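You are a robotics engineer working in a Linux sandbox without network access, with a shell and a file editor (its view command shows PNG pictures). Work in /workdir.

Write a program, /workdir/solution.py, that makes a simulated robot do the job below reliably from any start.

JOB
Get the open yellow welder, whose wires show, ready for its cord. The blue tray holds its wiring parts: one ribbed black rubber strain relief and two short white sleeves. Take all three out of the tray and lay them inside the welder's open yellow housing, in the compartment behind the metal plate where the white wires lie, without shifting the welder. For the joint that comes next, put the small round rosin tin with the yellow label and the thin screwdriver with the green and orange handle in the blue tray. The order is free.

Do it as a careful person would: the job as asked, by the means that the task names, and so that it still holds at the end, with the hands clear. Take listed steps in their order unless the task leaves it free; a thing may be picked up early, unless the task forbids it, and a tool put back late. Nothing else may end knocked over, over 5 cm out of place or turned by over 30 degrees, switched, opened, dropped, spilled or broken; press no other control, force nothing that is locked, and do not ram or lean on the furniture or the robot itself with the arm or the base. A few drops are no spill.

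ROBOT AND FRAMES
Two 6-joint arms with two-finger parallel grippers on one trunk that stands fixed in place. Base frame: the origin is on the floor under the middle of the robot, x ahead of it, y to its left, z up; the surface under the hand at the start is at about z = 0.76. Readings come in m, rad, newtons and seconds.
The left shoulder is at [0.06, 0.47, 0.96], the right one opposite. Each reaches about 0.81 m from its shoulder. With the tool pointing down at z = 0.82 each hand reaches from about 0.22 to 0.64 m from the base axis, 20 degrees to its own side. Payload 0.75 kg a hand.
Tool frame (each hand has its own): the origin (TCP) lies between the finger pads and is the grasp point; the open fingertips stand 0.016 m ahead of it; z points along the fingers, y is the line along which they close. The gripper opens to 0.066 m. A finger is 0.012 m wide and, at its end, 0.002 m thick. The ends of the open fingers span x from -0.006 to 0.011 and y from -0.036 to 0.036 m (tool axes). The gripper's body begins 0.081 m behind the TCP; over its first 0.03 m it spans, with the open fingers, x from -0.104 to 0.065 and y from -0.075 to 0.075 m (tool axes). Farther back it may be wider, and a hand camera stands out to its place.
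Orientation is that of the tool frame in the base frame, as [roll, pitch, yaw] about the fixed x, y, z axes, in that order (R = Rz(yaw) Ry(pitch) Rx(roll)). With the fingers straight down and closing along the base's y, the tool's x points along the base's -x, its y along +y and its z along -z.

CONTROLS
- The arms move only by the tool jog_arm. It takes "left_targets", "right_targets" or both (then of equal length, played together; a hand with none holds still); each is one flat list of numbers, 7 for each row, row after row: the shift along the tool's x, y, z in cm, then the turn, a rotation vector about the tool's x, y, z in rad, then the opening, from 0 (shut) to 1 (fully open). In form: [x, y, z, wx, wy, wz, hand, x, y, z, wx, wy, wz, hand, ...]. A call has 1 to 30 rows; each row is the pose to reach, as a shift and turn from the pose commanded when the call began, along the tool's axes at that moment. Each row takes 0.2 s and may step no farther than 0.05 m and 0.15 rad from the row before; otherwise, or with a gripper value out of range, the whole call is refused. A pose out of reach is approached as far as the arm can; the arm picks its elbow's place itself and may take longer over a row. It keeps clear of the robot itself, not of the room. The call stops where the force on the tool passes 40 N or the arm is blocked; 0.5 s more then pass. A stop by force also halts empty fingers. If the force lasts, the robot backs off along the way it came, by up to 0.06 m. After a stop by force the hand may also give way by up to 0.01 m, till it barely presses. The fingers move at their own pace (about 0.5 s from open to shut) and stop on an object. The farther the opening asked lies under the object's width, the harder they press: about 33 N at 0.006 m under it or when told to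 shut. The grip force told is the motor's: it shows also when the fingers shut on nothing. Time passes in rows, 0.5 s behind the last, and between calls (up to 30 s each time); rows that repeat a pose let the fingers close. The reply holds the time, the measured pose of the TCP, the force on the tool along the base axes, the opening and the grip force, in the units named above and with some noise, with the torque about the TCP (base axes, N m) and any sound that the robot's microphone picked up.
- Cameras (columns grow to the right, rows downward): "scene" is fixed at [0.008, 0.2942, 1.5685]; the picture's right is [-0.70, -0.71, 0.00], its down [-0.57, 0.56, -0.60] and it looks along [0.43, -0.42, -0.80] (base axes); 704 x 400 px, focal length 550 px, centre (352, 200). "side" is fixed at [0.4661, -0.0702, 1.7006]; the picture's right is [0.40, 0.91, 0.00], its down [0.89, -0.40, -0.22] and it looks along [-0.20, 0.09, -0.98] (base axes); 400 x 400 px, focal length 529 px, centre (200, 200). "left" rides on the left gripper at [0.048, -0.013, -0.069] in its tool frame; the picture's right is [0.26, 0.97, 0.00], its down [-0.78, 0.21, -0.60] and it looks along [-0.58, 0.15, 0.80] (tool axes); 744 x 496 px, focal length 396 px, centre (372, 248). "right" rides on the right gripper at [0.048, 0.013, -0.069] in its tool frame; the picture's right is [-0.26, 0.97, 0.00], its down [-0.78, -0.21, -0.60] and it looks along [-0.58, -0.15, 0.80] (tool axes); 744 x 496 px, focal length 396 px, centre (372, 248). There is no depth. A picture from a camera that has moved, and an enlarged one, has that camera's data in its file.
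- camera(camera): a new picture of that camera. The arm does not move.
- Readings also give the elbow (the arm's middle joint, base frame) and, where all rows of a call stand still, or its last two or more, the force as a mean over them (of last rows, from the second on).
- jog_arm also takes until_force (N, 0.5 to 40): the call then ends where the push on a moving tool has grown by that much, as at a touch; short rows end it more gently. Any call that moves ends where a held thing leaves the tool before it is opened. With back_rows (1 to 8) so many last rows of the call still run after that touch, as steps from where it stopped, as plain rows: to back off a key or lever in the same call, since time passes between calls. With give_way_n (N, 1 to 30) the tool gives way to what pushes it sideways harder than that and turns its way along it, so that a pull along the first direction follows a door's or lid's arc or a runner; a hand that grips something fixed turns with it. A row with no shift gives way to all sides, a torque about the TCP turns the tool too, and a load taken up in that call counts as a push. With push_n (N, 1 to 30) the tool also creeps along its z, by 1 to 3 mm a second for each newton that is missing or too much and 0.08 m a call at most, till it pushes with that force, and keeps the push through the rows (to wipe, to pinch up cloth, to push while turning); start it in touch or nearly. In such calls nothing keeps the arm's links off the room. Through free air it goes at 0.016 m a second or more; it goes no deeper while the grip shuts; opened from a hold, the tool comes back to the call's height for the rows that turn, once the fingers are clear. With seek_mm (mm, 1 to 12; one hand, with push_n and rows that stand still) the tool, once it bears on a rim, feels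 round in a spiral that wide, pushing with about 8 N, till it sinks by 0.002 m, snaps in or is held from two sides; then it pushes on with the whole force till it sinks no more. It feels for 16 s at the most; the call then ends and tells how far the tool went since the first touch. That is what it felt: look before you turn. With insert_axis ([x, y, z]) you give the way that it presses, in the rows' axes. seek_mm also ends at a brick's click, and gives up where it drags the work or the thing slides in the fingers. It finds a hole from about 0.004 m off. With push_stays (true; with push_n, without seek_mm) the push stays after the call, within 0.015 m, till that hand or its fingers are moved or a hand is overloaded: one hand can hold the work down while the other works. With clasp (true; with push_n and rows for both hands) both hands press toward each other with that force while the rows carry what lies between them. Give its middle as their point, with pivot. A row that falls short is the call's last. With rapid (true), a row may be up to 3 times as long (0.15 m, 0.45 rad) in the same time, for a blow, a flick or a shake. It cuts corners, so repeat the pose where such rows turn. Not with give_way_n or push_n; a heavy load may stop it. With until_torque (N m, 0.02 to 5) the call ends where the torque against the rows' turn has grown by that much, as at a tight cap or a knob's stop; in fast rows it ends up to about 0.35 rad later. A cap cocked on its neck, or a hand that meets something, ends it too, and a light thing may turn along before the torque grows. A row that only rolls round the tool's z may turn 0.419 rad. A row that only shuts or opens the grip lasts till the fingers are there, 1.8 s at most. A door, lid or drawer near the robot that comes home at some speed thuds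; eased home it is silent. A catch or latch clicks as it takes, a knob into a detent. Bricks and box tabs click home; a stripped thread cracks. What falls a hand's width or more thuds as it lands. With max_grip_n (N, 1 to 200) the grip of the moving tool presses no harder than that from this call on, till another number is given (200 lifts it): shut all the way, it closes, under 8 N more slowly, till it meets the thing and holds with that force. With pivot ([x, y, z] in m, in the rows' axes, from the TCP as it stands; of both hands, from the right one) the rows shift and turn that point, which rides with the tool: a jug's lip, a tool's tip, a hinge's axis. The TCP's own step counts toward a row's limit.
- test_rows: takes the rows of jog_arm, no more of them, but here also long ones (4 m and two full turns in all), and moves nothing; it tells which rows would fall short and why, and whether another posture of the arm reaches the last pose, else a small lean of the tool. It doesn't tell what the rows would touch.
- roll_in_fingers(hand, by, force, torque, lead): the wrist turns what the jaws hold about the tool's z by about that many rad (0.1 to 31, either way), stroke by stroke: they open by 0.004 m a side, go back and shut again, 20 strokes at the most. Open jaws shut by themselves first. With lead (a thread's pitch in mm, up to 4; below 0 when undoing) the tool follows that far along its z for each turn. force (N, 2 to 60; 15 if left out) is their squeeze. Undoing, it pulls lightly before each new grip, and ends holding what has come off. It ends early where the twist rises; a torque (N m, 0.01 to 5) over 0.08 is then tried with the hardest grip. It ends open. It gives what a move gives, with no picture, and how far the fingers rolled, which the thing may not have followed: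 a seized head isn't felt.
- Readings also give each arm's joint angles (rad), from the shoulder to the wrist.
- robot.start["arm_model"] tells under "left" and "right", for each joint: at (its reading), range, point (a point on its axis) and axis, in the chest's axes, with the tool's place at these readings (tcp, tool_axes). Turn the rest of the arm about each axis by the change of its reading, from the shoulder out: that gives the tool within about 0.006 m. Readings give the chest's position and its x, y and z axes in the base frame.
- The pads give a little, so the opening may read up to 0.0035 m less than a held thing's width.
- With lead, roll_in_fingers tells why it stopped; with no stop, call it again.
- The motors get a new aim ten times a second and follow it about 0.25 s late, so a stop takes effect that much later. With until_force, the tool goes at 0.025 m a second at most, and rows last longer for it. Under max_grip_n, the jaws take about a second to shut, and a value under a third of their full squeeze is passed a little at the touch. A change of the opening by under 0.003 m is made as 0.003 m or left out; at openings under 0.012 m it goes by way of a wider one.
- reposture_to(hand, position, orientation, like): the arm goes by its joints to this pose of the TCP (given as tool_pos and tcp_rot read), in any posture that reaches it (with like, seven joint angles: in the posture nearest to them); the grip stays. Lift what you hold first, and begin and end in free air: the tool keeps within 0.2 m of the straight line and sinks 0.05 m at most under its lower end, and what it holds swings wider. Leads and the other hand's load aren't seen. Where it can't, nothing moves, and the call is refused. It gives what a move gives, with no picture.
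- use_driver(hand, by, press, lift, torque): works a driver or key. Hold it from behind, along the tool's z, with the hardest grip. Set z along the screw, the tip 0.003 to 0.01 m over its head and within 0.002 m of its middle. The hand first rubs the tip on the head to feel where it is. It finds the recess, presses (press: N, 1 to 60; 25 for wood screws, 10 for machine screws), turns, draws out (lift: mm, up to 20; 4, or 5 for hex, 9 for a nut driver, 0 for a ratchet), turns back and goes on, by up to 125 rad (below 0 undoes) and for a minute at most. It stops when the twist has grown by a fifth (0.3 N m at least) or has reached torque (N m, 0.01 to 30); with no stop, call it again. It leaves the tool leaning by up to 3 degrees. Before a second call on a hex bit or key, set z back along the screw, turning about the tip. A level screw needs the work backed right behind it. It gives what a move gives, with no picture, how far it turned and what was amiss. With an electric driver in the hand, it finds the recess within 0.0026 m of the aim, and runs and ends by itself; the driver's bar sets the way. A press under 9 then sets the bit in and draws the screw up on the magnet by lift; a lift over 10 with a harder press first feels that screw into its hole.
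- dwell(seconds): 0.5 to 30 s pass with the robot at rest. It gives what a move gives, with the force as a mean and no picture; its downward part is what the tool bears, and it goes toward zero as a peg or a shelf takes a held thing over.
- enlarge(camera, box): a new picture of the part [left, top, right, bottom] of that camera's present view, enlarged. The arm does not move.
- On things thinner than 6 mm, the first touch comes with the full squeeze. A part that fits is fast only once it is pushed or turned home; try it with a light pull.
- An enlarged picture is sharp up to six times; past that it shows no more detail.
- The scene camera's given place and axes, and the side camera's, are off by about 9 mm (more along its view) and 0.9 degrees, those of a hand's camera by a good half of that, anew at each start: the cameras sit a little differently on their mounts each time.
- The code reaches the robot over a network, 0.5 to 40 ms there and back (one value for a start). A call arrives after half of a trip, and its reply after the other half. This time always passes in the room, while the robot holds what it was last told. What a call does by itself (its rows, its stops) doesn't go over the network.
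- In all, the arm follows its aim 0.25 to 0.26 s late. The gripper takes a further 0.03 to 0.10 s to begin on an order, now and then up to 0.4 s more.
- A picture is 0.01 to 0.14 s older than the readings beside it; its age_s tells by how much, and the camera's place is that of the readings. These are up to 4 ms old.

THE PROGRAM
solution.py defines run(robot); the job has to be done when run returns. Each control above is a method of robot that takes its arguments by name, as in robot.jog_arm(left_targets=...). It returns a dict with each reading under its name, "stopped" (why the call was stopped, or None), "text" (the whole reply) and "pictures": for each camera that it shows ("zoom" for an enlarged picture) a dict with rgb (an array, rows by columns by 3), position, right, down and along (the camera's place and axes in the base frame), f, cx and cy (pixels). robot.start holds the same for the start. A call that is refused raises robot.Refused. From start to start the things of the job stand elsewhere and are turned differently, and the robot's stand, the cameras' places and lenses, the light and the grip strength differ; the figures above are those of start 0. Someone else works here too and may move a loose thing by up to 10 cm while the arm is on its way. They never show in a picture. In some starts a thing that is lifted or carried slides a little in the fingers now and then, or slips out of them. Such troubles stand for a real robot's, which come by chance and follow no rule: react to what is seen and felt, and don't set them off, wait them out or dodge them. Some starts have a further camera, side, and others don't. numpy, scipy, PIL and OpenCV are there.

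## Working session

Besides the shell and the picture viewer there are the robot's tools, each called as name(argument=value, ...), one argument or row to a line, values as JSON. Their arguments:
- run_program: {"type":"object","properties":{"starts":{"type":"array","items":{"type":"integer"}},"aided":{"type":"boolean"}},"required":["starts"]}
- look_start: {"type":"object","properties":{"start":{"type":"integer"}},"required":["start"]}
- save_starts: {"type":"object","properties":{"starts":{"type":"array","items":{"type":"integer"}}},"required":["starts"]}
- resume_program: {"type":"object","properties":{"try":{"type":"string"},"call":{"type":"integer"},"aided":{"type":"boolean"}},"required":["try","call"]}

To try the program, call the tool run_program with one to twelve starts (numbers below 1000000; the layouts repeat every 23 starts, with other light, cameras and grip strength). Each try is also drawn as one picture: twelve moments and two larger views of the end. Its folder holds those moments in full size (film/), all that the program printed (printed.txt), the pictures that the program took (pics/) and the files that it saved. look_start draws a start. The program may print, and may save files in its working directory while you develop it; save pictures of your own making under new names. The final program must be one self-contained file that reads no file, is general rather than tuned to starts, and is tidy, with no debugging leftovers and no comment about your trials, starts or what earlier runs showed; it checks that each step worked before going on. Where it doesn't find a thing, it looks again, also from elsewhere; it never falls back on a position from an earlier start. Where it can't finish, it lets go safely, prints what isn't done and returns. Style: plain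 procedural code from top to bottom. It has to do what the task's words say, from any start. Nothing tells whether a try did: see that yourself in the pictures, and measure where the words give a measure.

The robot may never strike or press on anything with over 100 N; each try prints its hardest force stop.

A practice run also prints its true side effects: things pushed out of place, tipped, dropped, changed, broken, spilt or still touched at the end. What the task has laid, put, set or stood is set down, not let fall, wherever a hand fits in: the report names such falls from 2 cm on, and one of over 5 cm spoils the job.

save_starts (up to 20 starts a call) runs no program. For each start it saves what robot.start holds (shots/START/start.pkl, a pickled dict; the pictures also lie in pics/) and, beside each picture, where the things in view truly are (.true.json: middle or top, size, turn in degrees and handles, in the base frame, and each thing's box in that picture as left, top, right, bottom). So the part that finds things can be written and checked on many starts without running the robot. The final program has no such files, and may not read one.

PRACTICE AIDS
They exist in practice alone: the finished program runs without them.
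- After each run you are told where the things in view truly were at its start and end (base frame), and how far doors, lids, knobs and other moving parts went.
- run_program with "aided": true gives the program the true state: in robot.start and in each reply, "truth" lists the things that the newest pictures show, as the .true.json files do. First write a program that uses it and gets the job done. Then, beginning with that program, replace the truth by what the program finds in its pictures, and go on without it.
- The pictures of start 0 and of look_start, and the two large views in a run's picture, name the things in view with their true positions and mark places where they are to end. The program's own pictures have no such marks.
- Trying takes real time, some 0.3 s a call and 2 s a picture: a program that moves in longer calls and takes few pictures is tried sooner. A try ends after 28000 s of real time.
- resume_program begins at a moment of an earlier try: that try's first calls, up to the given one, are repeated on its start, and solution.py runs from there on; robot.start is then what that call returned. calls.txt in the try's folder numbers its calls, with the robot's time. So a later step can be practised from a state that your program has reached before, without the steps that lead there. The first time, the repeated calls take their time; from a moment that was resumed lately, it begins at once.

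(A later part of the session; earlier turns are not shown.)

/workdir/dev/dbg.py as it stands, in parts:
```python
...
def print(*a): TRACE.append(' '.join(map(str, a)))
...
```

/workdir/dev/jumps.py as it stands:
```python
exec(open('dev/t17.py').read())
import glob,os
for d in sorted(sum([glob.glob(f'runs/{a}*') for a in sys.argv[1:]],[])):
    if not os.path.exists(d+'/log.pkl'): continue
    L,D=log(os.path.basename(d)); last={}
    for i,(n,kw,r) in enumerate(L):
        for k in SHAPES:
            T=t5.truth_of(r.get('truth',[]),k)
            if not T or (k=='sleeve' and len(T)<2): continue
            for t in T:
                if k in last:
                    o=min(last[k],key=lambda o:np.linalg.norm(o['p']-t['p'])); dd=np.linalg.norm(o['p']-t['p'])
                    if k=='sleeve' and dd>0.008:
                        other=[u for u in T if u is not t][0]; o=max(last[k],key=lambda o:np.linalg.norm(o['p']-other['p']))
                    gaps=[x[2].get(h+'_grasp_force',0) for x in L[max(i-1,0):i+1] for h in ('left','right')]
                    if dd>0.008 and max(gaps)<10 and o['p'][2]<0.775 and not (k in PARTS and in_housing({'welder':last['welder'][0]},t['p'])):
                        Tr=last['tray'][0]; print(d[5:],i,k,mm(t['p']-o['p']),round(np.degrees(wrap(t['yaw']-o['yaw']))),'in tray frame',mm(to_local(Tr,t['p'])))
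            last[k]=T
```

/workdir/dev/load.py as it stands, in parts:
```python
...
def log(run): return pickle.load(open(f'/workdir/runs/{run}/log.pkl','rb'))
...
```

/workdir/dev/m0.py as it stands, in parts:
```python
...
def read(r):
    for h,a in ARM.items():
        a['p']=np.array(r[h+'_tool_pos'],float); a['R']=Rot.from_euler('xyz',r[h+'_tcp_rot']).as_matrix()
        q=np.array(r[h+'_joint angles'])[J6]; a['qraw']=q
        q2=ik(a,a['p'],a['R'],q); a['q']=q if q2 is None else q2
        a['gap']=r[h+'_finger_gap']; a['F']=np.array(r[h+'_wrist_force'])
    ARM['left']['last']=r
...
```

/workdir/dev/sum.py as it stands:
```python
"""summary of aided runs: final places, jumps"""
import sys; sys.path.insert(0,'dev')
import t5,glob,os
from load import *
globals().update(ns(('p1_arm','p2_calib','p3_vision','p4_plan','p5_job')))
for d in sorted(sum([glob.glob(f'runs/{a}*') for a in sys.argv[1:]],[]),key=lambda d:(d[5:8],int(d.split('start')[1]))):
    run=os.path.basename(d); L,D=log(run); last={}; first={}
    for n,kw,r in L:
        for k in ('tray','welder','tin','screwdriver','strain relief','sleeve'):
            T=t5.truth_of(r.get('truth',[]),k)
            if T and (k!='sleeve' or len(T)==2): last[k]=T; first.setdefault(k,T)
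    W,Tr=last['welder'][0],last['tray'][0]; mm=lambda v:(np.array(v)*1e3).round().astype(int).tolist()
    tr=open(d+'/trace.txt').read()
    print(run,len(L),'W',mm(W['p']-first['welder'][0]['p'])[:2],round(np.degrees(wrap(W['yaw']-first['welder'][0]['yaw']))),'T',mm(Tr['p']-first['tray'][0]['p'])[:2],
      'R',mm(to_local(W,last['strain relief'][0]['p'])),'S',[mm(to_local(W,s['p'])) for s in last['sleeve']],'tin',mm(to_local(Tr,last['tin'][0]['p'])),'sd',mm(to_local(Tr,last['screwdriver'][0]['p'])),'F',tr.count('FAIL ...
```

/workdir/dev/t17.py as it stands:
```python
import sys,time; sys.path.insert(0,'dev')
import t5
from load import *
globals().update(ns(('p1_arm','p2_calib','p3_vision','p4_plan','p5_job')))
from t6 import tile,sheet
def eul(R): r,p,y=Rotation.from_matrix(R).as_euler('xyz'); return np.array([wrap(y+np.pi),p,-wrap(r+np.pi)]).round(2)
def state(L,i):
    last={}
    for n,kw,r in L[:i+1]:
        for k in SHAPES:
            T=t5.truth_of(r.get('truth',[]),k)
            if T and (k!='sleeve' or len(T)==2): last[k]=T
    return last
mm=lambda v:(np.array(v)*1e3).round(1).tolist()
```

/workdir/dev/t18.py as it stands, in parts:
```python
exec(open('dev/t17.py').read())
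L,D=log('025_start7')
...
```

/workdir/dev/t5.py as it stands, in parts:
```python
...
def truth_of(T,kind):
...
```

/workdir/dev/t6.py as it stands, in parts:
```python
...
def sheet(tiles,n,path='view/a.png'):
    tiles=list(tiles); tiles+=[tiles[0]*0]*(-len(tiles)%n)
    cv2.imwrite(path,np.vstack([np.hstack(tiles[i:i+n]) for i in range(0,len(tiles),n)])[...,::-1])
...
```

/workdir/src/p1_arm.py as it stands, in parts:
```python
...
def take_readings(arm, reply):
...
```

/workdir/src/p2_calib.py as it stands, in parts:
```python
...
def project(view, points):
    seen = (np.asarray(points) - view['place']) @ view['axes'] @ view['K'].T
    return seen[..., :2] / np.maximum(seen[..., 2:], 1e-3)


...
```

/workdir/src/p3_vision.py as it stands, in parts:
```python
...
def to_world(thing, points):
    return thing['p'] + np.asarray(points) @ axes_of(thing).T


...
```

View /workdir/view/a.png

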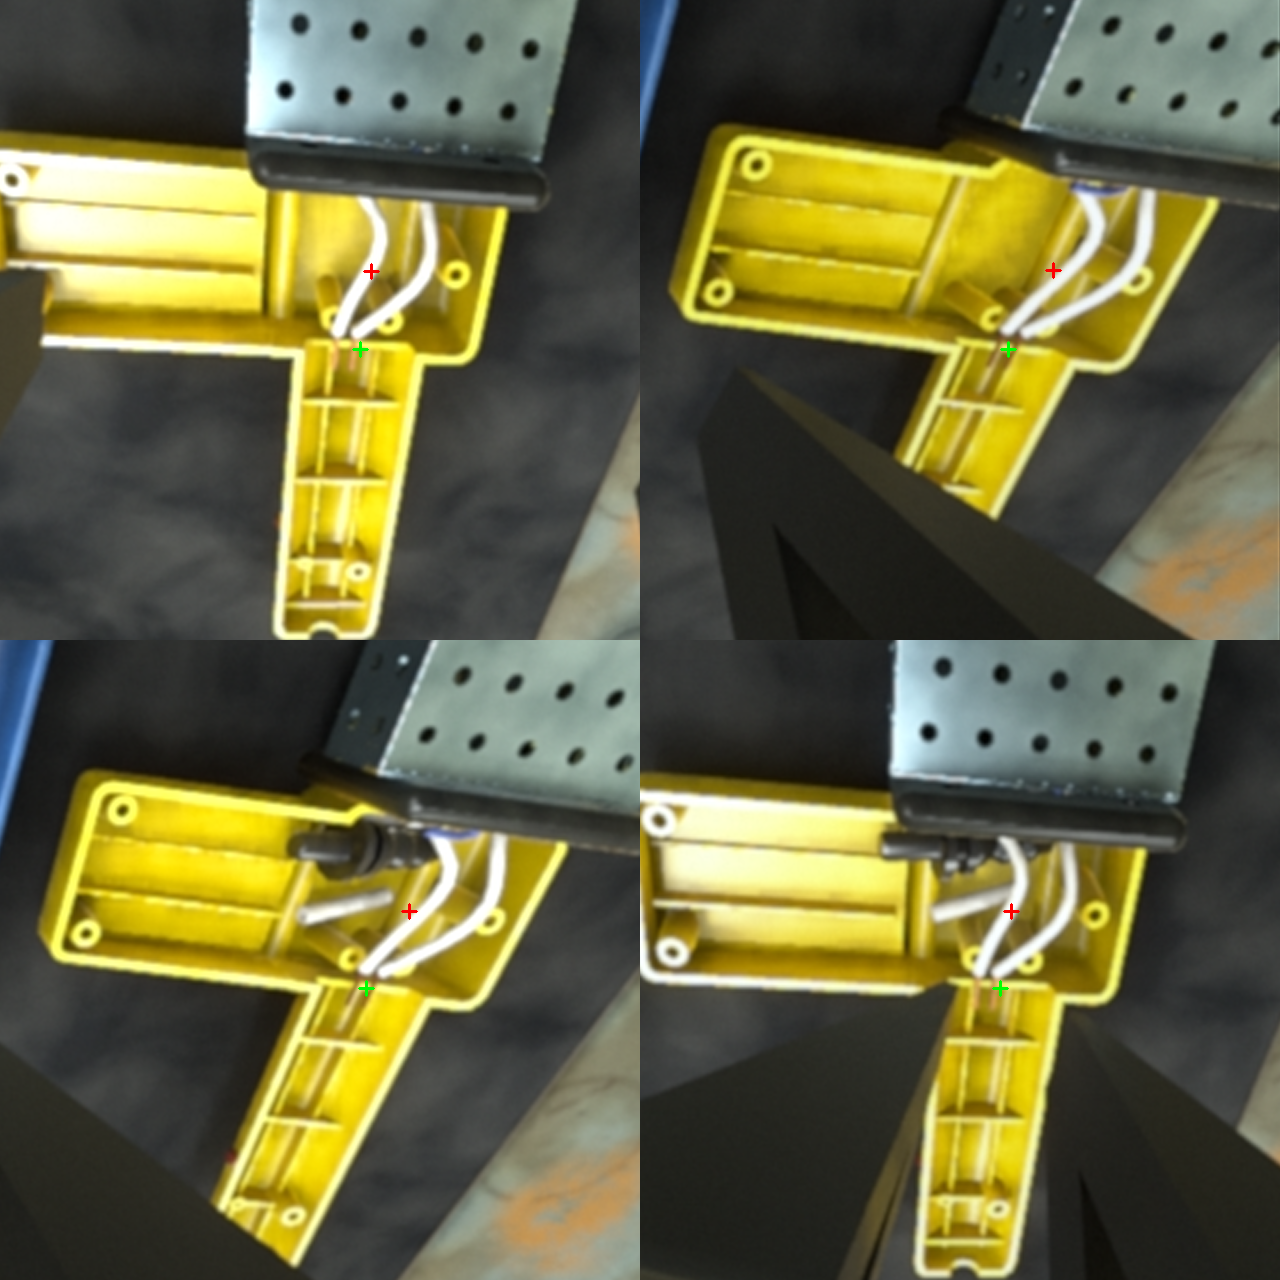

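run_program(
  starts=[10,11,12,13,14,15,16,17,18,19],
  aided=true,
)

```text
start 10: the program ran to its end; ended at 461 s after 250 calls; force stops 0; side effects: none; picture: runs/026_start10/film.png
truly, at the start (base frame, m): spare strain relief middle [0.37, 0.03, 0.772], turned -90.0 degrees; open welder middle [0.506, 0.101, 0.786], turned -90.0 degrees; insulating sleeve middle [0.37, 0.06, 0.766], turned 0.0 degrees; insulating sleeve middle [0.37, 0.085, 0.766], turned 0.0 degrees; rosin tin middle [0.39, 0.19, 0.77], turned -90.0 degrees; parts tray middle [0.365, 0.059, 0.772], turned -90.0 degrees; small screwdriver middle [0.389, -0.202, 0.766], turned -11.0 degrees; rosin tin lid middle [0.39, 0.19, 0.779], turned -90.0 degrees; short screw middle [0.635, 0.16, 0.762], turned 20.0 degrees; housing cover middle [0.698, 0.194, 0.808], turned -86.0 degrees
truly, at the end (base frame, m): spare strain relief middle [0.525, 0.079, 0.78], turned 10.0 degrees; open welder middle [0.506, 0.101, 0.786], turned -90.0 degrees; insulating sleeve middle [0.524, 0.075, 0.771], turned -174.0 degrees; insulating sleeve middle [0.522, 0.081, 0.771], turned 9.0 degrees; rosin tin middle [0.359, 0.073, 0.774], turned -71.0 degrees; parts tray middle [0.365, 0.057, 0.772], turned -89.0 degrees; small screwdriver middle [0.395, 0.071, 0.78], turned 89.0 degrees; rosin tin lid middle [0.359, 0.073, 0.783], turned -71.0 degrees; short screw middle [0.63, -0.405, 0.762], turned -70.0 degrees; housing cover middle [0.698, 0.194, 0.808], turned -86.0 degrees
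truly, parts that move: pliers handle turns from 0 (shut) to 28 (open) degrees: 0 at the start, 0 to 0 on the way, 0 at the end
   ## call 95 parts tray moved [1.0, -2.0, 1.0]
Done.

start 11: the program ran to its end; ended at 494 s after 274 calls; force stops 0; side effects: none; picture: runs/026_start11/film.png
truly, at the start (base frame, m): spare strain relief middle [0.37, -0.02, 0.772], turned -90.0 degrees; open welder middle [0.473, 0.063, 0.786], turned -90.0 degrees; insulating sleeve middle [0.37, 0.01, 0.766], turned 0.0 degrees; insulating sleeve middle [0.37, 0.035, 0.766], turned 0.0 degrees; rosin tin middle [0.39, 0.14, 0.77], turned -90.0 degrees; parts tray middle [0.365, 0.009, 0.772], turned -90.0 degrees; small screwdriver middle [0.386, -0.188, 0.766], turned -74.0 degrees; rosin tin lid middle [0.39, 0.14, 0.779], turned -90.0 degrees; short screw middle [0.635, 0.11, 0.762], turned 20.0 degrees; heater plate middle [0.647, -0.209, 0.771], turned -92.0 degrees; housing cover middle [0.698, 0.144, 0.808], turned -86.0 degrees
truly, at the end (base frame, m): spare strain relief middle [0.489, 0.048, 0.775], turned -10.0 degrees; open welder middle [0.473, 0.064, 0.786], turned -90.0 degrees; insulating sleeve middle [0.496, 0.027, 0.772], turned 21.0 degrees; insulating sleeve middle [0.489, 0.036, 0.772], turned -6.0 degrees; rosin tin middle [0.361, 0.014, 0.774], turned -107.0 degrees; parts tray middle [0.368, -0.003, 0.772], turned -87.0 degrees; small screwdriver middle [0.397, 0.012, 0.78], turned 83.0 degrees; rosin tin lid middle [0.361, 0.014, 0.783], turned -107.0 degrees; heater plate middle [0.647, -0.209, 0.771], turned -92.0 degrees
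truly, parts that move: pliers handle turns from 0 (shut) to 28 (open) degrees: 0 at the start, 0 to 0 on the way, 0 at the end
[53] pick_up strain relief FAILED
   ## call 110 parts tray moved [0.0, 5.0, 0.0]
   ## call 152 parts tray moved [2.0, -1.0, 0.0]
   ## call 154 parts tray moved [1.0, -16.0, 3.0]
Done.

start 12: the program ran to its end; ended at 471 s after 250 calls; force stops 0; side effects: none; picture: runs/026_start12/film.png
truly, at the start (base frame, m): spare strain relief middle [0.42, 0.03, 0.772], turned -90.0 degrees; open welder middle [0.522, 0.114, 0.786], turned -90.0 degrees; insulating sleeve middle [0.42, 0.06, 0.766], turned 0.0 degrees; insulating sleeve middle [0.42, 0.085, 0.766], turned 0.0 degrees; rosin tin middle [0.44, 0.19, 0.77], turned -90.0 degrees; parts tray middle [0.415, 0.059, 0.772], turned -90.0 degrees; small screwdriver middle [0.4, -0.135, 0.766], turned -85.0 degrees; rosin tin lid middle [0.44, 0.19, 0.779], turned -90.0 degrees; heater plate middle [0.697, -0.159, 0.771], turned -92.0 degrees
truly, at the end (base frame, m): spare strain relief middle [0.541, 0.092, 0.777], turned 11.0 degrees; open welder middle [0.522, 0.114, 0.786], turned -90.0 degrees; insulating sleeve middle [0.541, 0.082, 0.772], turned 7.0 degrees; insulating sleeve middle [0.542, 0.097, 0.77], turned -14.0 degrees; rosin tin middle [0.408, 0.076, 0.774], turned 67.0 degrees; parts tray middle [0.416, 0.058, 0.772], turned -90.0 degrees; small screwdriver middle [0.448, 0.071, 0.78], turned 82.0 degrees; rosin tin lid middle [0.408, 0.076, 0.783], turned 67.0 degrees
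truly, parts that move: pliers handle turns from 0 (shut) to 28 (open) degrees: 0 at the start, 0 to 0 on the way, 0 at the end
Done.

start 13: the program ran to its end; ended at 448 s after 246 calls; force stops 0; side effects: none; picture: runs/026_start13/film.png
truly, at the start (base frame, m): spare strain relief middle [0.37, -0.02, 0.772], turned -90.0 degrees; open welder middle [0.473, 0.063, 0.786], turned -90.0 degrees; insulating sleeve middle [0.37, 0.01, 0.766], turned 0.0 degrees; insulating sleeve middle [0.37, 0.035, 0.766], turned 0.0 degrees; rosin tin middle [0.39, 0.14, 0.77], turned -90.0 degrees; parts tray middle [0.365, 0.009, 0.772], turned -90.0 degrees; small screwdriver middle [0.391, -0.183, 0.766], turned -149.0 degrees; rosin tin lid middle [0.39, 0.14, 0.779], turned -90.0 degrees; heater plate middle [0.647, -0.209, 0.771], turned -92.0 degrees
truly, at the end (base frame, m): spare strain relief middle [0.487, 0.043, 0.781], turned 8.0 degrees; open welder middle [0.473, 0.063, 0.786], turned -90.0 degrees; insulating sleeve middle [0.49, 0.045, 0.77], turned -3.0 degrees; insulating sleeve middle [0.493, 0.037, 0.771], turned -1.0 degrees; rosin tin middle [0.358, 0.033, 0.774], turned -111.0 degrees; parts tray middle [0.365, 0.017, 0.772], turned -92.0 degrees; small screwdriver middle [0.396, 0.028, 0.78], turned 76.0 degrees; rosin tin lid middle [0.358, 0.033, 0.783], turned -111.0 degrees; heater plate middle [0.647, -0.209, 0.771], turned -92.0 degrees
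truly, parts that move: pliers handle turns from 0 (shut) to 28 (open) degrees: 0 at the start, 0 to 0 on the way, 0 at the end
   ## call 60 parts tray moved [0.0, 6.0, 0.0]
   ## call 98 parts tray moved [0.0, 2.0, -2.0]
Done.

start 14: the program ran to its end; ended at 434 s after 238 calls; force stops 0; side effects: none; picture: runs/026_start14/film.png
truly, at the start (base frame, m): spare strain relief middle [0.37, -0.02, 0.772], turned -90.0 degrees; open welder middle [0.512, 0.077, 0.786], turned -90.0 degrees; insulating sleeve middle [0.37, 0.01, 0.766], turned 0.0 degrees; insulating sleeve middle [0.37, 0.035, 0.766], turned 0.0 degrees; rosin tin middle [0.39, 0.14, 0.77], turned -90.0 degrees; parts tray middle [0.365, 0.009, 0.772], turned -90.0 degrees; small screwdriver middle [0.522, -0.285, 0.766], turned -65.0 degrees; rosin tin lid middle [0.39, 0.14, 0.779], turned -90.0 degrees; short screw middle [0.635, 0.11, 0.762], turned 20.0 degrees; housing cover middle [0.698, 0.144, 0.808], turned -86.0 degrees
truly, at the end (base frame, m): spare strain relief middle [0.529, 0.047, 0.777], turned 0.0 degrees; open welder middle [0.513, 0.076, 0.786], turned -90.0 degrees; insulating sleeve middle [0.531, 0.067, 0.769], turned 2.0 degrees; insulating sleeve middle [0.532, 0.061, 0.77], turned -4.0 degrees; rosin tin middle [0.361, 0.023, 0.774], turned -114.0 degrees; parts tray middle [0.365, 0.007, 0.772], turned -90.0 degrees; small screwdriver middle [0.397, 0.019, 0.78], turned 84.0 degrees; rosin tin lid middle [0.361, 0.023, 0.783], turned -114.0 degrees; short screw middle [0.63, -0.455, 0.762], turned -70.0 degrees; heater plate middle [0.647, -0.209, 0.771], turned -92.0 degrees
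truly, parts that move: pliers handle turns from 0 (shut) to 28 (open) degrees: 0 at the start, 0 to 0 on the way, 0 at the end
   ## call 92 parts tray moved [0.0, -2.0, 0.0]
Done.

start 15: the program ran to its end; ended at 464 s after 252 calls; force stops 0; side effects: none; picture: runs/026_start15/film.png
truly, at the start (base frame, m): spare strain relief middle [0.32, 0.03, 0.772], turned -90.0 degrees; open welder middle [0.423, 0.113, 0.786], turned -90.0 degrees; insulating sleeve middle [0.32, 0.06, 0.766], turned 0.0 degrees; insulating sleeve middle [0.32, 0.085, 0.766], turned 0.0 degrees; rosin tin middle [0.34, 0.19, 0.77], turned -90.0 degrees; parts tray middle [0.315, 0.059, 0.772], turned -90.0 degrees; small screwdriver middle [0.472, -0.284, 0.766], turned -91.0 degrees; rosin tin lid middle [0.34, 0.19, 0.779], turned -90.0 degrees; heater plate middle [0.597, -0.159, 0.771], turned -92.0 degrees; heater plate middle [0.666, -0.177, 0.771], turned -91.0 degrees; short screw middle [0.585, 0.16, 0.762], turned 20.0 degrees; housing cover middle [0.717, 0.028, 0.773], turned -82.0 degrees; housing cover middle [0.648, 0.194, 0.808], turned -86.0 degrees
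truly, at the end (base frame, m): spare strain relief middle [0.439, 0.1, 0.775], turned 3.0 degrees; open welder middle [0.423, 0.113, 0.786], turned -90.0 degrees; insulating sleeve middle [0.438, 0.085, 0.772], turned 173.0 degrees; insulating sleeve middle [0.441, 0.091, 0.771], turned 1.0 degrees; rosin tin middle [0.308, 0.08, 0.774], turned -114.0 degrees; parts tray middle [0.316, 0.062, 0.772], turned -90.0 degrees; small screwdriver middle [0.344, 0.077, 0.78], turned 85.0 degrees; rosin tin lid middle [0.308, 0.08, 0.783], turned -114.0 degrees; heater plate middle [0.597, -0.159, 0.771], turned -92.0 degrees; long-nose pliers middle [0.664, -0.367, 0.766], turned -35.0 degrees; housing cover middle [0.648, 0.194, 0.808], turned -86.0 degrees; closed welder middle [0.644, 0.268, 0.786], turned -86.0 degrees; pliers handle middle [0.66, -0.33, 0.766], turned to 0.0 degrees (shut 0.0, open 28.0)
truly, parts that move: pliers handle turns from 0 (shut) to 28 (open) degrees: 0 at the start, 0 to 0 on the way, 0 at the end
   ## call 62 parts tray moved [0.0, 4.0, 0.0]
Done.

start 16: the program ran to its end; ended at 495 s after 261 calls; force stops 0; side effects: none; picture: runs/026_start16/film.png
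truly, at the start (base frame, m): spare strain relief middle [0.37, -0.02, 0.772], turned -90.0 degrees; open welder middle [0.472, 0.064, 0.786], turned -90.0 degrees; insulating sleeve middle [0.37, 0.01, 0.766], turned 0.0 degrees; insulating sleeve middle [0.37, 0.035, 0.766], turned 0.0 degrees; rosin tin middle [0.39, 0.14, 0.77], turned -90.0 degrees; parts tray middle [0.365, 0.009, 0.772], turned -90.0 degrees; small screwdriver middle [0.508, -0.209, 0.766], turned -88.0 degrees; rosin tin lid middle [0.39, 0.14, 0.779], turned -90.0 degrees; heater plate middle [0.647, -0.209, 0.771], turned -92.0 degrees
truly, at the end (base frame, m): spare strain relief middle [0.488, 0.038, 0.777], turned 8.0 degrees; open welder middle [0.472, 0.064, 0.786], turned -90.0 degrees; insulating sleeve middle [0.357, -0.026, 0.766], turned 0.0 degrees; insulating sleeve middle [0.493, 0.054, 0.769], turned -2.0 degrees; rosin tin middle [0.36, 0.029, 0.774], turned -94.0 degrees; parts tray middle [0.365, 0.013, 0.772], turned -90.0 degrees; small screwdriver middle [0.397, 0.027, 0.781], turned 79.0 degrees; rosin tin lid middle [0.36, 0.029, 0.783], turned -94.0 degrees; heater plate middle [0.647, -0.209, 0.771], turned -92.0 degrees
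truly, parts that move: pliers handle turns from 0 (shut) to 28 (open) degrees: 0 at the start, 0 to 0 on the way, 0 at the end
   ## call 56 parts tray moved [1.0, -3.0, 0.0]
   ## call 59 parts tray moved [0.0, 7.0, 0.0]
[129] pick_up sleeve FAILED
Not done: a sleeve is not in the welder.

start 17: the program ran to its end; ended at 432 s after 239 calls; force stops 0; side effects: none; picture: runs/026_start17/film.png
truly, at the start (base frame, m): spare strain relief middle [0.32, 0.03, 0.772], turned -90.0 degrees; open welder middle [0.422, 0.114, 0.786], turned -90.0 degrees; insulating sleeve middle [0.32, 0.06, 0.766], turned 0.0 degrees; insulating sleeve middle [0.32, 0.085, 0.766], turned 0.0 degrees; rosin tin middle [0.34, 0.19, 0.77], turned -90.0 degrees; parts tray middle [0.315, 0.059, 0.772], turned -90.0 degrees; small screwdriver middle [0.373, -0.138, 0.766], turned 113.0 degrees; rosin tin lid middle [0.34, 0.19, 0.779], turned -90.0 degrees; short screw middle [0.585, 0.16, 0.762], turned 20.0 degrees; housing cover middle [0.648, 0.194, 0.808], turned -86.0 degrees; heater plate middle [0.597, -0.159, 0.771], turned -92.0 degrees; closed welder middle [0.644, 0.268, 0.786], turned -86.0 degrees; housing cover middle [0.717, 0.028, 0.773], turned -82.0 degrees; heater plate middle [0.666, -0.176, 0.771], turned -90.0 degrees
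truly, at the end (base frame, m): spare strain relief middle [0.438, 0.091, 0.777], turned 7.0 degrees; open welder middle [0.422, 0.114, 0.786], turned -90.0 degrees; insulating sleeve middle [0.442, 0.096, 0.77], turned 152.0 degrees; insulating sleeve middle [0.446, 0.1, 0.768], turned -21.0 degrees; rosin tin middle [0.31, 0.08, 0.774], turned -95.0 degrees; parts tray middle [0.315, 0.064, 0.772], turned -90.0 degrees; small screwdriver middle [0.347, 0.079, 0.781], turned 80.0 degrees; rosin tin lid middle [0.31, 0.08, 0.783], turned -95.0 degrees; housing cover middle [0.648, 0.194, 0.808], turned -86.0 degrees; heater plate middle [0.597, -0.159, 0.771], turned -92.0 degrees; long-nose pliers middle [0.664, -0.366, 0.766], turned -35.0 degrees; closed welder middle [0.644, 0.268, 0.786], turned -86.0 degrees; pliers handle middle [0.66, -0.33, 0.766], turned to 0.0 degrees (shut 0.0, open 28.0)
truly, parts that move: pliers handle turns from 0 (shut) to 28 (open) degrees: 0 at the start, 0 to 0 on the way, 0 at the end
   ## call 95 parts tray moved [0.0, 5.0, 0.0]
Done.

start 18: the program ran to its end; ended at 444 s after 244 calls; force stops 0; side effects: none; picture: runs/026_start18/film.png
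truly, at the start (base frame, m): spare strain relief middle [0.42, 0.03, 0.772], turned -90.0 degrees; open welder middle [0.522, 0.114, 0.786], turned -90.0 degrees; insulating sleeve middle [0.42, 0.06, 0.766], turned 0.0 degrees; insulating sleeve middle [0.42, 0.085, 0.766], turned 0.0 degrees; rosin tin middle [0.44, 0.19, 0.77], turned -90.0 degrees; parts tray middle [0.415, 0.059, 0.772], turned -90.0 degrees; small screwdriver middle [0.468, -0.208, 0.766], turned 16.0 degrees; rosin tin lid middle [0.44, 0.19, 0.779], turned -90.0 degrees; short screw middle [0.685, 0.16, 0.762], turned 20.0 degrees
truly, at the end (base frame, m): spare strain relief middle [0.54, 0.094, 0.776], turned 14.0 degrees; open welder middle [0.523, 0.114, 0.786], turned -90.0 degrees; insulating sleeve middle [0.546, 0.083, 0.769], turned 42.0 degrees; insulating sleeve middle [0.543, 0.104, 0.769], turned -1.0 degrees; rosin tin middle [0.409, 0.066, 0.774], turned -88.0 degrees; parts tray middle [0.416, 0.053, 0.772], turned -91.0 degrees; small screwdriver middle [0.448, 0.064, 0.78], turned 81.0 degrees; rosin tin lid middle [0.409, 0.066, 0.783], turned -88.0 degrees
truly, parts that move: pliers handle turns from 0 (shut) to 28 (open) degrees: 0 at the start, 0 to 0 on the way, 0 at the end
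   ## call 60 parts tray moved [1.0, -9.0, -1.0]
   ## call 96 parts tray moved [0.0, 3.0, 0.0]
Done.

start 19: the program ran to its end; ended at 444 s after 248 calls; force stops 0; side effects: none; picture: runs/026_start19/film.png
truly, at the start (base frame, m): spare strain relief middle [0.37, 0.03, 0.772], turned -90.0 degrees; open welder middle [0.473, 0.113, 0.786], turned -90.0 degrees; insulating sleeve middle [0.37, 0.06, 0.766], turned 0.0 degrees; insulating sleeve middle [0.37, 0.085, 0.766], turned 0.0 degrees; rosin tin middle [0.39, 0.19, 0.77], turned -90.0 degrees; parts tray middle [0.365, 0.059, 0.772], turned -90.0 degrees; small screwdriver middle [0.387, -0.158, 0.766], turned 28.0 degrees; rosin tin lid middle [0.39, 0.19, 0.779], turned -90.0 degrees; heater plate middle [0.647, -0.159, 0.771], turned -92.0 degrees
truly, at the end (base frame, m): spare strain relief middle [0.487, 0.1, 0.776], turned 8.0 degrees; open welder middle [0.473, 0.113, 0.786], turned -90.0 degrees; insulating sleeve middle [0.488, 0.088, 0.772], turned 5.0 degrees; insulating sleeve middle [0.497, 0.099, 0.767], turned -21.0 degrees; rosin tin middle [0.36, 0.079, 0.774], turned -76.0 degrees; parts tray middle [0.366, 0.061, 0.772], turned -90.0 degrees; small screwdriver middle [0.396, 0.079, 0.781], turned 82.0 degrees; rosin tin lid middle [0.36, 0.079, 0.783], turned -76.0 degrees; heater plate middle [0.647, -0.159, 0.771], turned -92.0 degrees
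truly, parts that move: pliers handle turns from 0 (shut) to 28 (open) degrees: 0 at the start, 0 to 0 on the way, 0 at the end
   ## call 57 parts tray moved [1.0, -2.0, 0.0]
   ## call 60 parts tray moved [-1.0, 5.0, 0.0]
Done.
```

```bash
cd /workdir; python dev/sum.py 026; python dev/jumps.py 026; sed -n '/^\[1[01]/,$p' runs/026_start16/trace.txt | cut -c1-150 | head -50
```

```text
026_start10 251 W [0, 0] 0 T [0, -2] R [-8, 5, 20] S [[-9, 1, 11], [-11, 7, 11]] tin [-16, -6, 4] sd [-13, 30, 20] F 0 L 0 Done.
026_start11 275 W [0, 1] 0 T [3, -12] R [-11, 11, 15] S [[-4, -10, 12], [-11, -1, 12]] tin [-17, -6, 4] sd [-13, 30, 20] F 1 L 0 Done.
026_start12 251 W [0, 0] 0 T [1, -1] R [-8, 5, 17] S [[-8, -5, 12], [-7, 10, 10]] tin [-18, -8, 4] sd [-13, 32, 20] F 0 L 0 Done.
026_start13 247 W [0, 0] 0 T [0, 8] R [-13, 7, 21] S [[-10, 9, 10], [-7, 1, 11]] tin [-16, -8, 4] sd [-12, 31, 20] F 0 L 0 Done.
026_start14 239 W [1, -1] 0 T [0, -2] R [-11, -2, 17] S [[-9, 19, 9], [-8, 12, 10]] tin [-16, -4, 4] sd [-12, 32, 20] F 0 L 0 Done.
026_start15 253 W [0, 0] 0 T [1, 3] R [-11, 14, 15] S [[-12, -1, 12], [-9, 5, 11]] tin [-18, -8, 4] sd [-15, 28, 20] F 0 L 0 Done.
026_start16 262 W [0, 0] 0 T [0, 4] R [-11, 1, 17] S [[-142, -62, 6], [-6, 17, 9]] tin [-16, -5, 4] sd [-14, 32, 21] F 1 L 0 Not done: a sleeve is not in the welder.
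026_start17 240 W [0, 0] 0 T [0, 5] R [-11, 4, 17] S [[-7, 9, 10], [-3, 13, 8]] tin [-16, -5, 4] sd [-15, 32, 21] F 0 L 0 Done.
026_start18 245 W [1, 0] 0 T [1, -6] R [-10, 7, 16] S [[-4, -4, 9], [-7, 17, 9]] tin [-13, -7, 4] sd [-12, 32, 20] F 0 L 0 Done.
026_start19 249 W [0, 0] 0 T [1, 2] R [-13, 14, 16] S [[-12, 2, 12], [-3, 13, 7]] tin [-18, -6, 4] sd [-18, 30, 21] F 0 L 0 Done.
026_start11 78 strain relief [-2.0, 0.0, 30.0] 0 in tray frame [29.0, 3.0, 42.0]
026_start11 154 tray [1.0, -16.0, 0.0] 3 in tray frame [16.0, 1.0, 0.0]
026_start12 133 strain relief [-1.0, 2.0, 32.0] 0 in tray frame [29.0, -1.0, 43.0]
026_start14 96 sleeve [0.0, 1.0, 32.0] 0 in tray frame [-3.0, 5.0, 38.0]
026_start14 131 strain relief [1.0, 0.0, 33.0] 0 in tray frame [31.0, 2.0, 44.0]
026_start15 140 strain relief [0.0, -1.0, 34.0] 0 in tray frame [30.0, -0.0, 45.0]
026_start16 127 sleeve [-13.0, -40.0, 0.0] 0 in tray frame [39.0, -8.0, 6.0]
026_start17 132 strain relief [0.0, 0.0, 35.0] 0 in tray frame [30.0, 2.0, 46.0]
026_start18 134 strain relief [-1.0, 1.0, 33.0] 0 in tray frame [27.0, -0.5, 44.0]
026_start19 100 sleeve [1.0, 1.0, 30.0] 0 in tray frame [-2.0, 6.0, 36.0]
[101] lower [0.4, 0.0, -0.5] gap 0.007
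[107] set_down [-10.0, 2.5, 16.9]
[116] track True tray m0.59 e[-4.0, -1.0, 0.0] 0
[116] track True welder m0.65 e[-3.2, -1.3, 0.0] 0
[116] parts_in_tray none
[116] parts_in_housing sleeve m0.51 e[-2.9, -1.2, 1.3] -3 IN | strain m0.53 e[-3.2, -1.3, 0.1] -175 IN
[124] track True tray m0.65 e[-4.0, -1.0, 0.0] 0
[124] track True welder m0.59 e[-3.2, -0.3, 0.0] 1
[124] parts_in_tray sleeve m0.46 e[-3.8, -0.9, 0.3] -3
[124] parts_in_housing sleeve m0.58 e[-4.4, -1.5, 1.4] -3 IN | strain m0.60 e[-2.0, -1.7, 0.1] -180 IN
[128] hover True [-0.7, -0.9, 4.9] R[-0.06, 0.5, -0.0] dR[-0.6, 0.5, 0.0] gap 0.0172
[129]   hover fit sleeve m0.00 e[45.4, 39.0, 0.3] -3 moved [36.2, -0.2, 0.0] seen 1.0
[129] pick_up sleeve FAILED
[138] track True tray m0.61 e[-4.0, -0.7, 0.0] -0
[138] track True welder m0.66 e[-3.2, -1.3, 0.0] 0
[138] parts_in_tray none
[138] parts_in_housing sleeve m0.51 e[-2.0, -0.5, 1.3] 1 IN | strain m0.54 e[-3.0, -1.3, 0.1] -177 IN
[146] track True tray m0.64 e[-4.0, -0.5, 0.0] 0
[146] track True welder m0.59 e[-3.2, -0.3, 0.0] 1
[146] parts_in_tray none
[146] parts_in_housing sleeve m0.57 e[-4.4, -1.3, 1.4] -3 IN | strain m0.60 e[-1.7, -1.3, 0.1] -180 IN
[150] parts_on_table none
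[154] parts_on_table none
[158] parts_on_table none
[163] parts_on_table none
[168] parts_on_table none
[172] track True tin m0.88 e[-3.0, -1.0, 0.0] -0
[176] track True tray m0.78 e[-3.7, -0.7, 0.0] -0
[181] hover True [0.4, -0.2, 0.9] R[0.0, 0.15, -0.0] dR[-0.6, 0.6, 0.3] gap 0.066
[182]   hover fit tin m0.78 e[-2.7, -0.5, 0.0] -0 moved [0.3, 0.5, 0.0] seen 1.0
[187] lower [1.0, -0.6, -0.5] gap 0.066
[192] pick_up tin centre [0.9, -0.0, 5.8] gap 0.0632
[192] plan_tray cost 3.5 at [20.0, 6.0, 6.6]
[196] hover True [-0.7, -0.6, 1.5] R[-0.01, 0.13, 0.12] dR[-0.7, 0.6, 0.3] gap 0.0632
[200] lower [-1.1, -0.1, 0.4] gap 0.0632
[204] set_down [20.1, 7.3, 3.8]
[208] track True tin m0.84 e[-3.9, -1.1, -0.2] -0
[212] track True tray m0.62 e[-4.0, -0.7, 0.0] -0
[217] track True screwd m0.86 e[-4.5, -1.2, 1.0] -0
[221] track True tray m0.76 e[-3.7, -1.7, 0.0] 0
[221] plan_tray cost 17.8 at [11.0, -30.0, 28.0]
[221] plan_tray cost 17.7 at [11.0, -28.0, 30.6]
[226] hover True [-0.1, -1.1, -0.1] R[1.61, 0.0, -0.0] dR[-0.6, 0.8, -0.6] gap 0.0281
[227]   hover fit screwd m0.69 e[-5.0, 0.3, 1.0] -0 moved [-0.5, 1.5, 0.0] seen 0.83
[232] lower [0.1, -0.1, -0.0] gap 0.0281
[236] pick_up screwdriver centre [34.1, 0.0, -2.7] gap 0.0125
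[236] plan_tray cost 17.4 at [11.0, -32.0, 28.3]
[240] hover True [0.4, 0.4, 7.3] R[-1.79, -0.3, -0.0] dR[0.1, -0.2, -0.4] gap 0.0125
[246] lower [-0.2, 0.5, 0.3] gap 0.0125
[250] set_down [12.1, -31.6, 10.8]
```

```bash
cd /workdir && cat > dev/t19.py <<'E'
exec(open('dev/t17.py').read())
run=sys.argv[1]; lo,hi=int(sys.argv[2]),int(sys.argv[3]); kind=sys.argv[4] if len(sys.argv)>4 else 'tray'
L,D=log(run); W=D['world'][kind]; tiles=[]
for i,v in D['snaps']:
    if lo<=i<=hi:
        c=project(v,to_world(W,[-0.03 if kind=='welder' else 0,0,0.01])); 
        if not(30<c[0]<710 and 20<c[1]<470): continue
        size=420; h=140; Z=size/2/h
        M=np.array([[Z,0,size/2-Z*c[0]],[0,Z,size/2-Z*c[1]]]); t=cv2.warpAffine(v['rgb'],M,(size,size),flags=cv2.INTER_CUBIC)
        cv2.putText(t,str(i),(4,16),0,0.5,(255,0,0),1); tiles.append(t)
print(len(tiles)); sheet(tiles[:9],3)
E
python dev/t19.py 026_start16 39 146
```

```text
25
```

View /workdir/view/a.png

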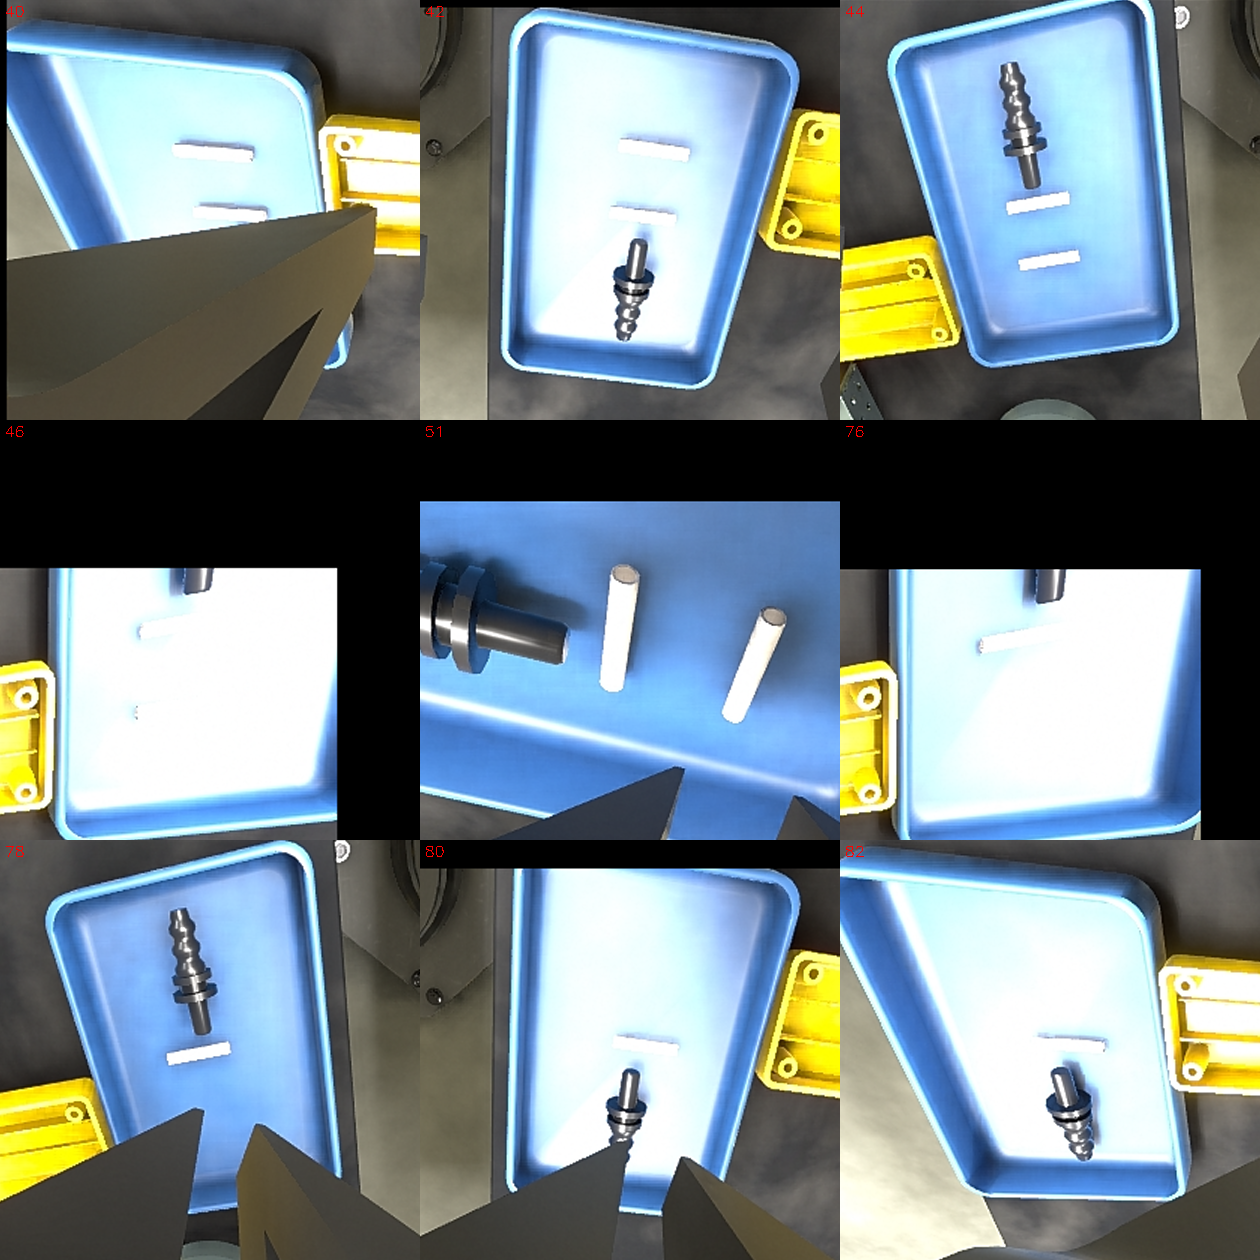

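```bash
cd /workdir && cat > dev/slips.py <<'E'
"""in-hand drift during carries"""
exec(open('dev/t17.py').read())
import glob,os
for d in sorted(sum([glob.glob(f'runs/{a}*') for a in sys.argv[1:]],[]),key=lambda d:(d[5:8],int(d.split('start')[1]))):
    run=os.path.basename(d); L,D=log(run); out=[]
    for arm in D['arms']:
        h=arm['hand']; seq=[]; shut=False
        def flush():
            if len(seq)>2:
                A=np.array([s[2] for s in seq]); dd=A-A[0]; j=np.abs(np.diff(A,axis=0)).max(1).argmax()
                if np.abs(np.diff(A,axis=0)).max()>0.0025: out.append(f"{seq[0][1][:3]}@{seq[j+1][0]}/{seq[0][0]}-{seq[-1][0]}:{mm(A[j+1]-A[j])}")
            seq.clear()
        for i,(n,kw,r) in enumerate(L):
            if n=='jog_arm' and h+'_targets' in kw: shut=kw[h+'_targets'][-1]==0 and kw.get('max_grip_n')!=6
            if not shut: flush(); continue
            a=dict(arm); take_readings(a,r)
            T=[(k,t) for k in ('sleeve','strain relief','tin','screwdriver') for t in t5.truth_of(r.get('truth',[]),k)]
            if seq: T=[x for x in T if x[0]==seq[0][1]]
            if not T: continue
            k,t=min(T,key=lambda x:np.linalg.norm(x[1]['p']-a['p']))
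            seq.append((i,k,(t['p']-a['p'])@a['R']))
    print(run,*out)
E
python dev/slips.py 023 025 026
```

```text
023_start1 str@207/203-214:[-6.2, -2.9, 3.8] scr@297/293-305:[3.4, -8.9, 0.9]
023_start5 str@158/154-164:[7.0, -3.3, -1.9] scr@245/241-252:[3.6, -7.7, -1.7]
023_start6 sle@98/94-107:[-3.0, 1.0, 1.3] scr@223/219-231:[2.6, -0.3, -2.1]
023_start7 str@137/133-146:[-1.9, 4.8, -0.9] tin@182/178-191:[-3.7, -2.9, 0.3] scr@228/224-236:[7.0, 5.3, 0.8]
023_start8 scr@223/219-232:[-1.4, -2.9, -1.2]
023_start9 sle@76/72-84:[13.4, 6.5, -4.3] str@111/107-117:[4.3, 10.7, 2.0] tin@353/349-360:[3.4, 10.9, -1.4]
025_start1 sle@99/96-107:[-9.3, 3.9, 4.1] str@135/132-144:[-7.1, -3.5, 3.5] scr@227/224-236:[2.9, -9.1, 0.8]
025_start7 str@144/141-152:[-2.5, 5.7, -1.6] tin@188/185-195:[-3.6, -3.9, 0.2] scr@233/230-243:[-9.1, -4.9, -0.6]
025_start8 str@137/134-144:[2.6, 1.6, -1.0] scr@227/224-235:[2.2, 2.5, -0.5]
025_start9 sle@102/99-111:[13.8, 9.6, -3.4] str@138/135-145:[4.3, 10.8, 1.7] tin@180/177-189:[-3.1, 0.4, 1.8]
026_start10 sle@99/96-107:[-0.4, -10.1, -0.5] str@135/132-141:[4.0, -5.1, -2.3] tin@178/175-188:[3.0, -0.1, -0.9] scr@227/224-236:[4.6, -9.5, -1.2]
026_start11 sle@80/77-86:[46.7, 10.5, 1.1]
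026_start12 str@135/132-142:[5.6, 4.5, -2.4] tin@180/177-189:[-10.5, -1.2, 1.9] scr@226/223-236:[2.8, -9.8, 0.3]
026_start13 str@138/135-144:[-2.5, 4.5, 1.8] tin@179/176-186:[-0.3, -2.6, 1.3] scr@223/220-232:[5.7, -2.0, -0.1]
026_start14 str@133/130-139:[1.7, 8.2, 0.9] tin@175/172-181:[-0.8, -2.8, -0.4] scr@217/214-224:[-7.4, 4.3, 0.5]
026_start15 sle@106/103-115:[9.9, -3.9, -4.7] str@142/139-148:[6.4, 3.5, -2.3] tin@183/180-193:[0.1, -4.1, 0.7] scr@230/227-238:[1.0, -11.8, -0.8]
026_start16 str@97/94-104:[-4.6, -3.5, 0.4] scr@238/235-247:[1.8, 8.2, 1.0]
026_start17 sle@99/96-107:[5.9, -0.4, -2.2] str@134/131-140:[4.5, 3.6, -0.6]
026_start18 str@136/133-143:[3.7, -4.6, -1.3] scr@221/218-230:[8.8, -3.7, -1.0]
026_start19 str@138/135-144:[-4.5, -1.8, 0.4] scr@225/222-234:[2.7, -2.4, 1.5]
```

```bash
cd /workdir && python - <<'E'
s=open('dev/slips.py').read()
s=s.replace("    for arm in D['arms']:\n","    off=D['world']['tray']['p']-state(L,len(L))['tray'][0]['p']\n    for arm in D['arms']:\n")
s=s.replace("(t['p']-a['p'])@a['R']","(t['p']+off-a['p'])@a['R']").replace(">0.0025",">0.0035")
s=s.replace("            seq.append(","            if not seq and np.linalg.norm(t['p']+off-a['p'])>(0.05 if k=='screwdriver' else 0.025): continue\n            seq.append(")
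open('dev/slips.py','w').write(s)
E
python dev/slips.py 023 025 026
```

```text
023_start1
023_start5 scr@245/241-252:[2.1, -5.1, -0.3]
023_start6
023_start7
023_start8
023_start9
025_start1
025_start7
025_start8
025_start9
026_start10 scr@227/224-236:[4.9, -2.6, -0.6]
026_start11 sle@80/77-86:[46.9, 12.9, 1.2]
026_start12
026_start13
026_start14
026_start15
026_start16
026_start17
026_start18 scr@221/218-230:[7.3, 2.7, -0.6]
026_start19
```

```bash
cd /workdir && for r in 025_start1 026_start13 026_start19 026_start14; do grep -A8 'pick_up strain relief centre' runs/$r/trace.txt | grep -E 'pick_up|plan_comp|hover|lower|set_down' | cut -c1-130; done; cat dev/t16.py | head -40
```

```text
[133] pick_up strain relief centre [-15.8, 0.0, 8.2] gap 0.0068
[133] plan_compartment cost 13.0 at [-15.0, 4.0, 27.1]
[138] hover True [-0.7, 0.4, -2.0] R[0.17, 0.4, -0.12] dR[-1.0, 0.6, 0.0] gap 0.0068
[141] lower [0.3, -0.0, -0.2] gap 0.0068
[147] set_down [-15.1, 3.0, 16.8]
[136] pick_up strain relief centre [-15.2, 0.0, 7.9] gap 0.007
[136] plan_compartment cost 4.9 at [-9.0, 2.0, 22.9]
[139] hover True [0.2, -0.2, 5.4] R[0.15, 0.2, -0.12] dR[-0.5, 0.1, -0.0] gap 0.007
[141] lower [-0.1, -0.6, -0.5] gap 0.007
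[147] set_down [-10.5, 3.8, 16.7]
[136] pick_up strain relief centre [-13.3, -0.0, 6.5] gap 0.0072
[136] plan_compartment cost 5.1 at [-12.0, 4.0, 24.3]
[139] hover True [-1.0, -0.1, 5.0] R[0.15, 0.1, -0.0] dR[-0.5, 0.1, 0.2] gap 0.0072
[141] lower [0.2, -0.7, -0.3] gap 0.0072
[147] set_down [-11.2, 4.0, 16.7]
[131] pick_up strain relief centre [-14.3, -0.0, 8.0] gap 0.0076
[131] plan_compartment cost 7.1 at [-9.0, 2.0, 23.2]
[134] hover True [0.2, -0.0, 4.1] R[0.15, 0.3, -0.12] dR[-0.3, 0.2, -0.1] gap 0.0076
[136] lower [0.1, 0.4, -0.5] gap 0.0076
[142] set_down [-9.4, 1.7, 17.0]
import sys,time; sys.path.insert(0,'dev')
import t5
from load import *
globals().update(ns(('p1_arm','p2_calib','p3_vision','p4_plan','p5_job')))
def eul(R): r,p,y=Rotation.from_matrix(R).as_euler('xyz'); return np.array([wrap(y+np.pi),p,-wrap(r+np.pi)]).round(2)
L,D=log('016_start1'); a=D['arms'][0]
for wx,wy in ((0.566,0.033),(0.55,0.086),(0.5,0.036)):
    W={'welder':thing_at('welder',[wx,wy,TABLE],0.0)}; print(wx,wy)
    for kind,x,w,dz,l in [('strain relief',0.017,0.007,-0.002,l) for l in (0.35,0.5,0.6,0.7,0.8)]+[('sleeve',-0.005,0.003,0.001,l) for l in (0.2,0.35,0.5,0.6)]:
        th=thing_at(kind,[0.4,0,0.77],np.pi if x>0 else 0); R=pointing_down(0,l); p=to_world(th,[x,0,dz])
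        held=held_by(th,p,R,True); held.update(width=w+0.002,release=w+0.0045,swing=max(w+0.0085,0.013))
        t=time.time(); P=plan_compartment(a,held,W); t=time.time()-t; w_=W['welder']; B=balls_of([w_])
        c=P['p']+P['R']@held['centre']; pts=c+BALLS[kind][:,:3]@held['axes'].T@P['R'].T
        hr=[round(float(hand_room((P['p']-s*P['way'])[None],P['R'][None],held['width'],g,B)[0])*1e3,1) for s,g in ((0,held['swing']),(0,held['width']),(.5,held['width']))]
        lr=[round(float(load_room((pts-s*P['way'])[None],BALLS[kind][:,3],B)[0])*1e3,1) for s in (0,.3,.6)]
        print(' ',kind[:6],l,round(P['cost'],1),'c',(to_local(w_,c)*1e3).round(),'tip',(to_local(w_,P['p'])*1e3).round(),eul(P['R']),'hand',hr,'load',lr)
```

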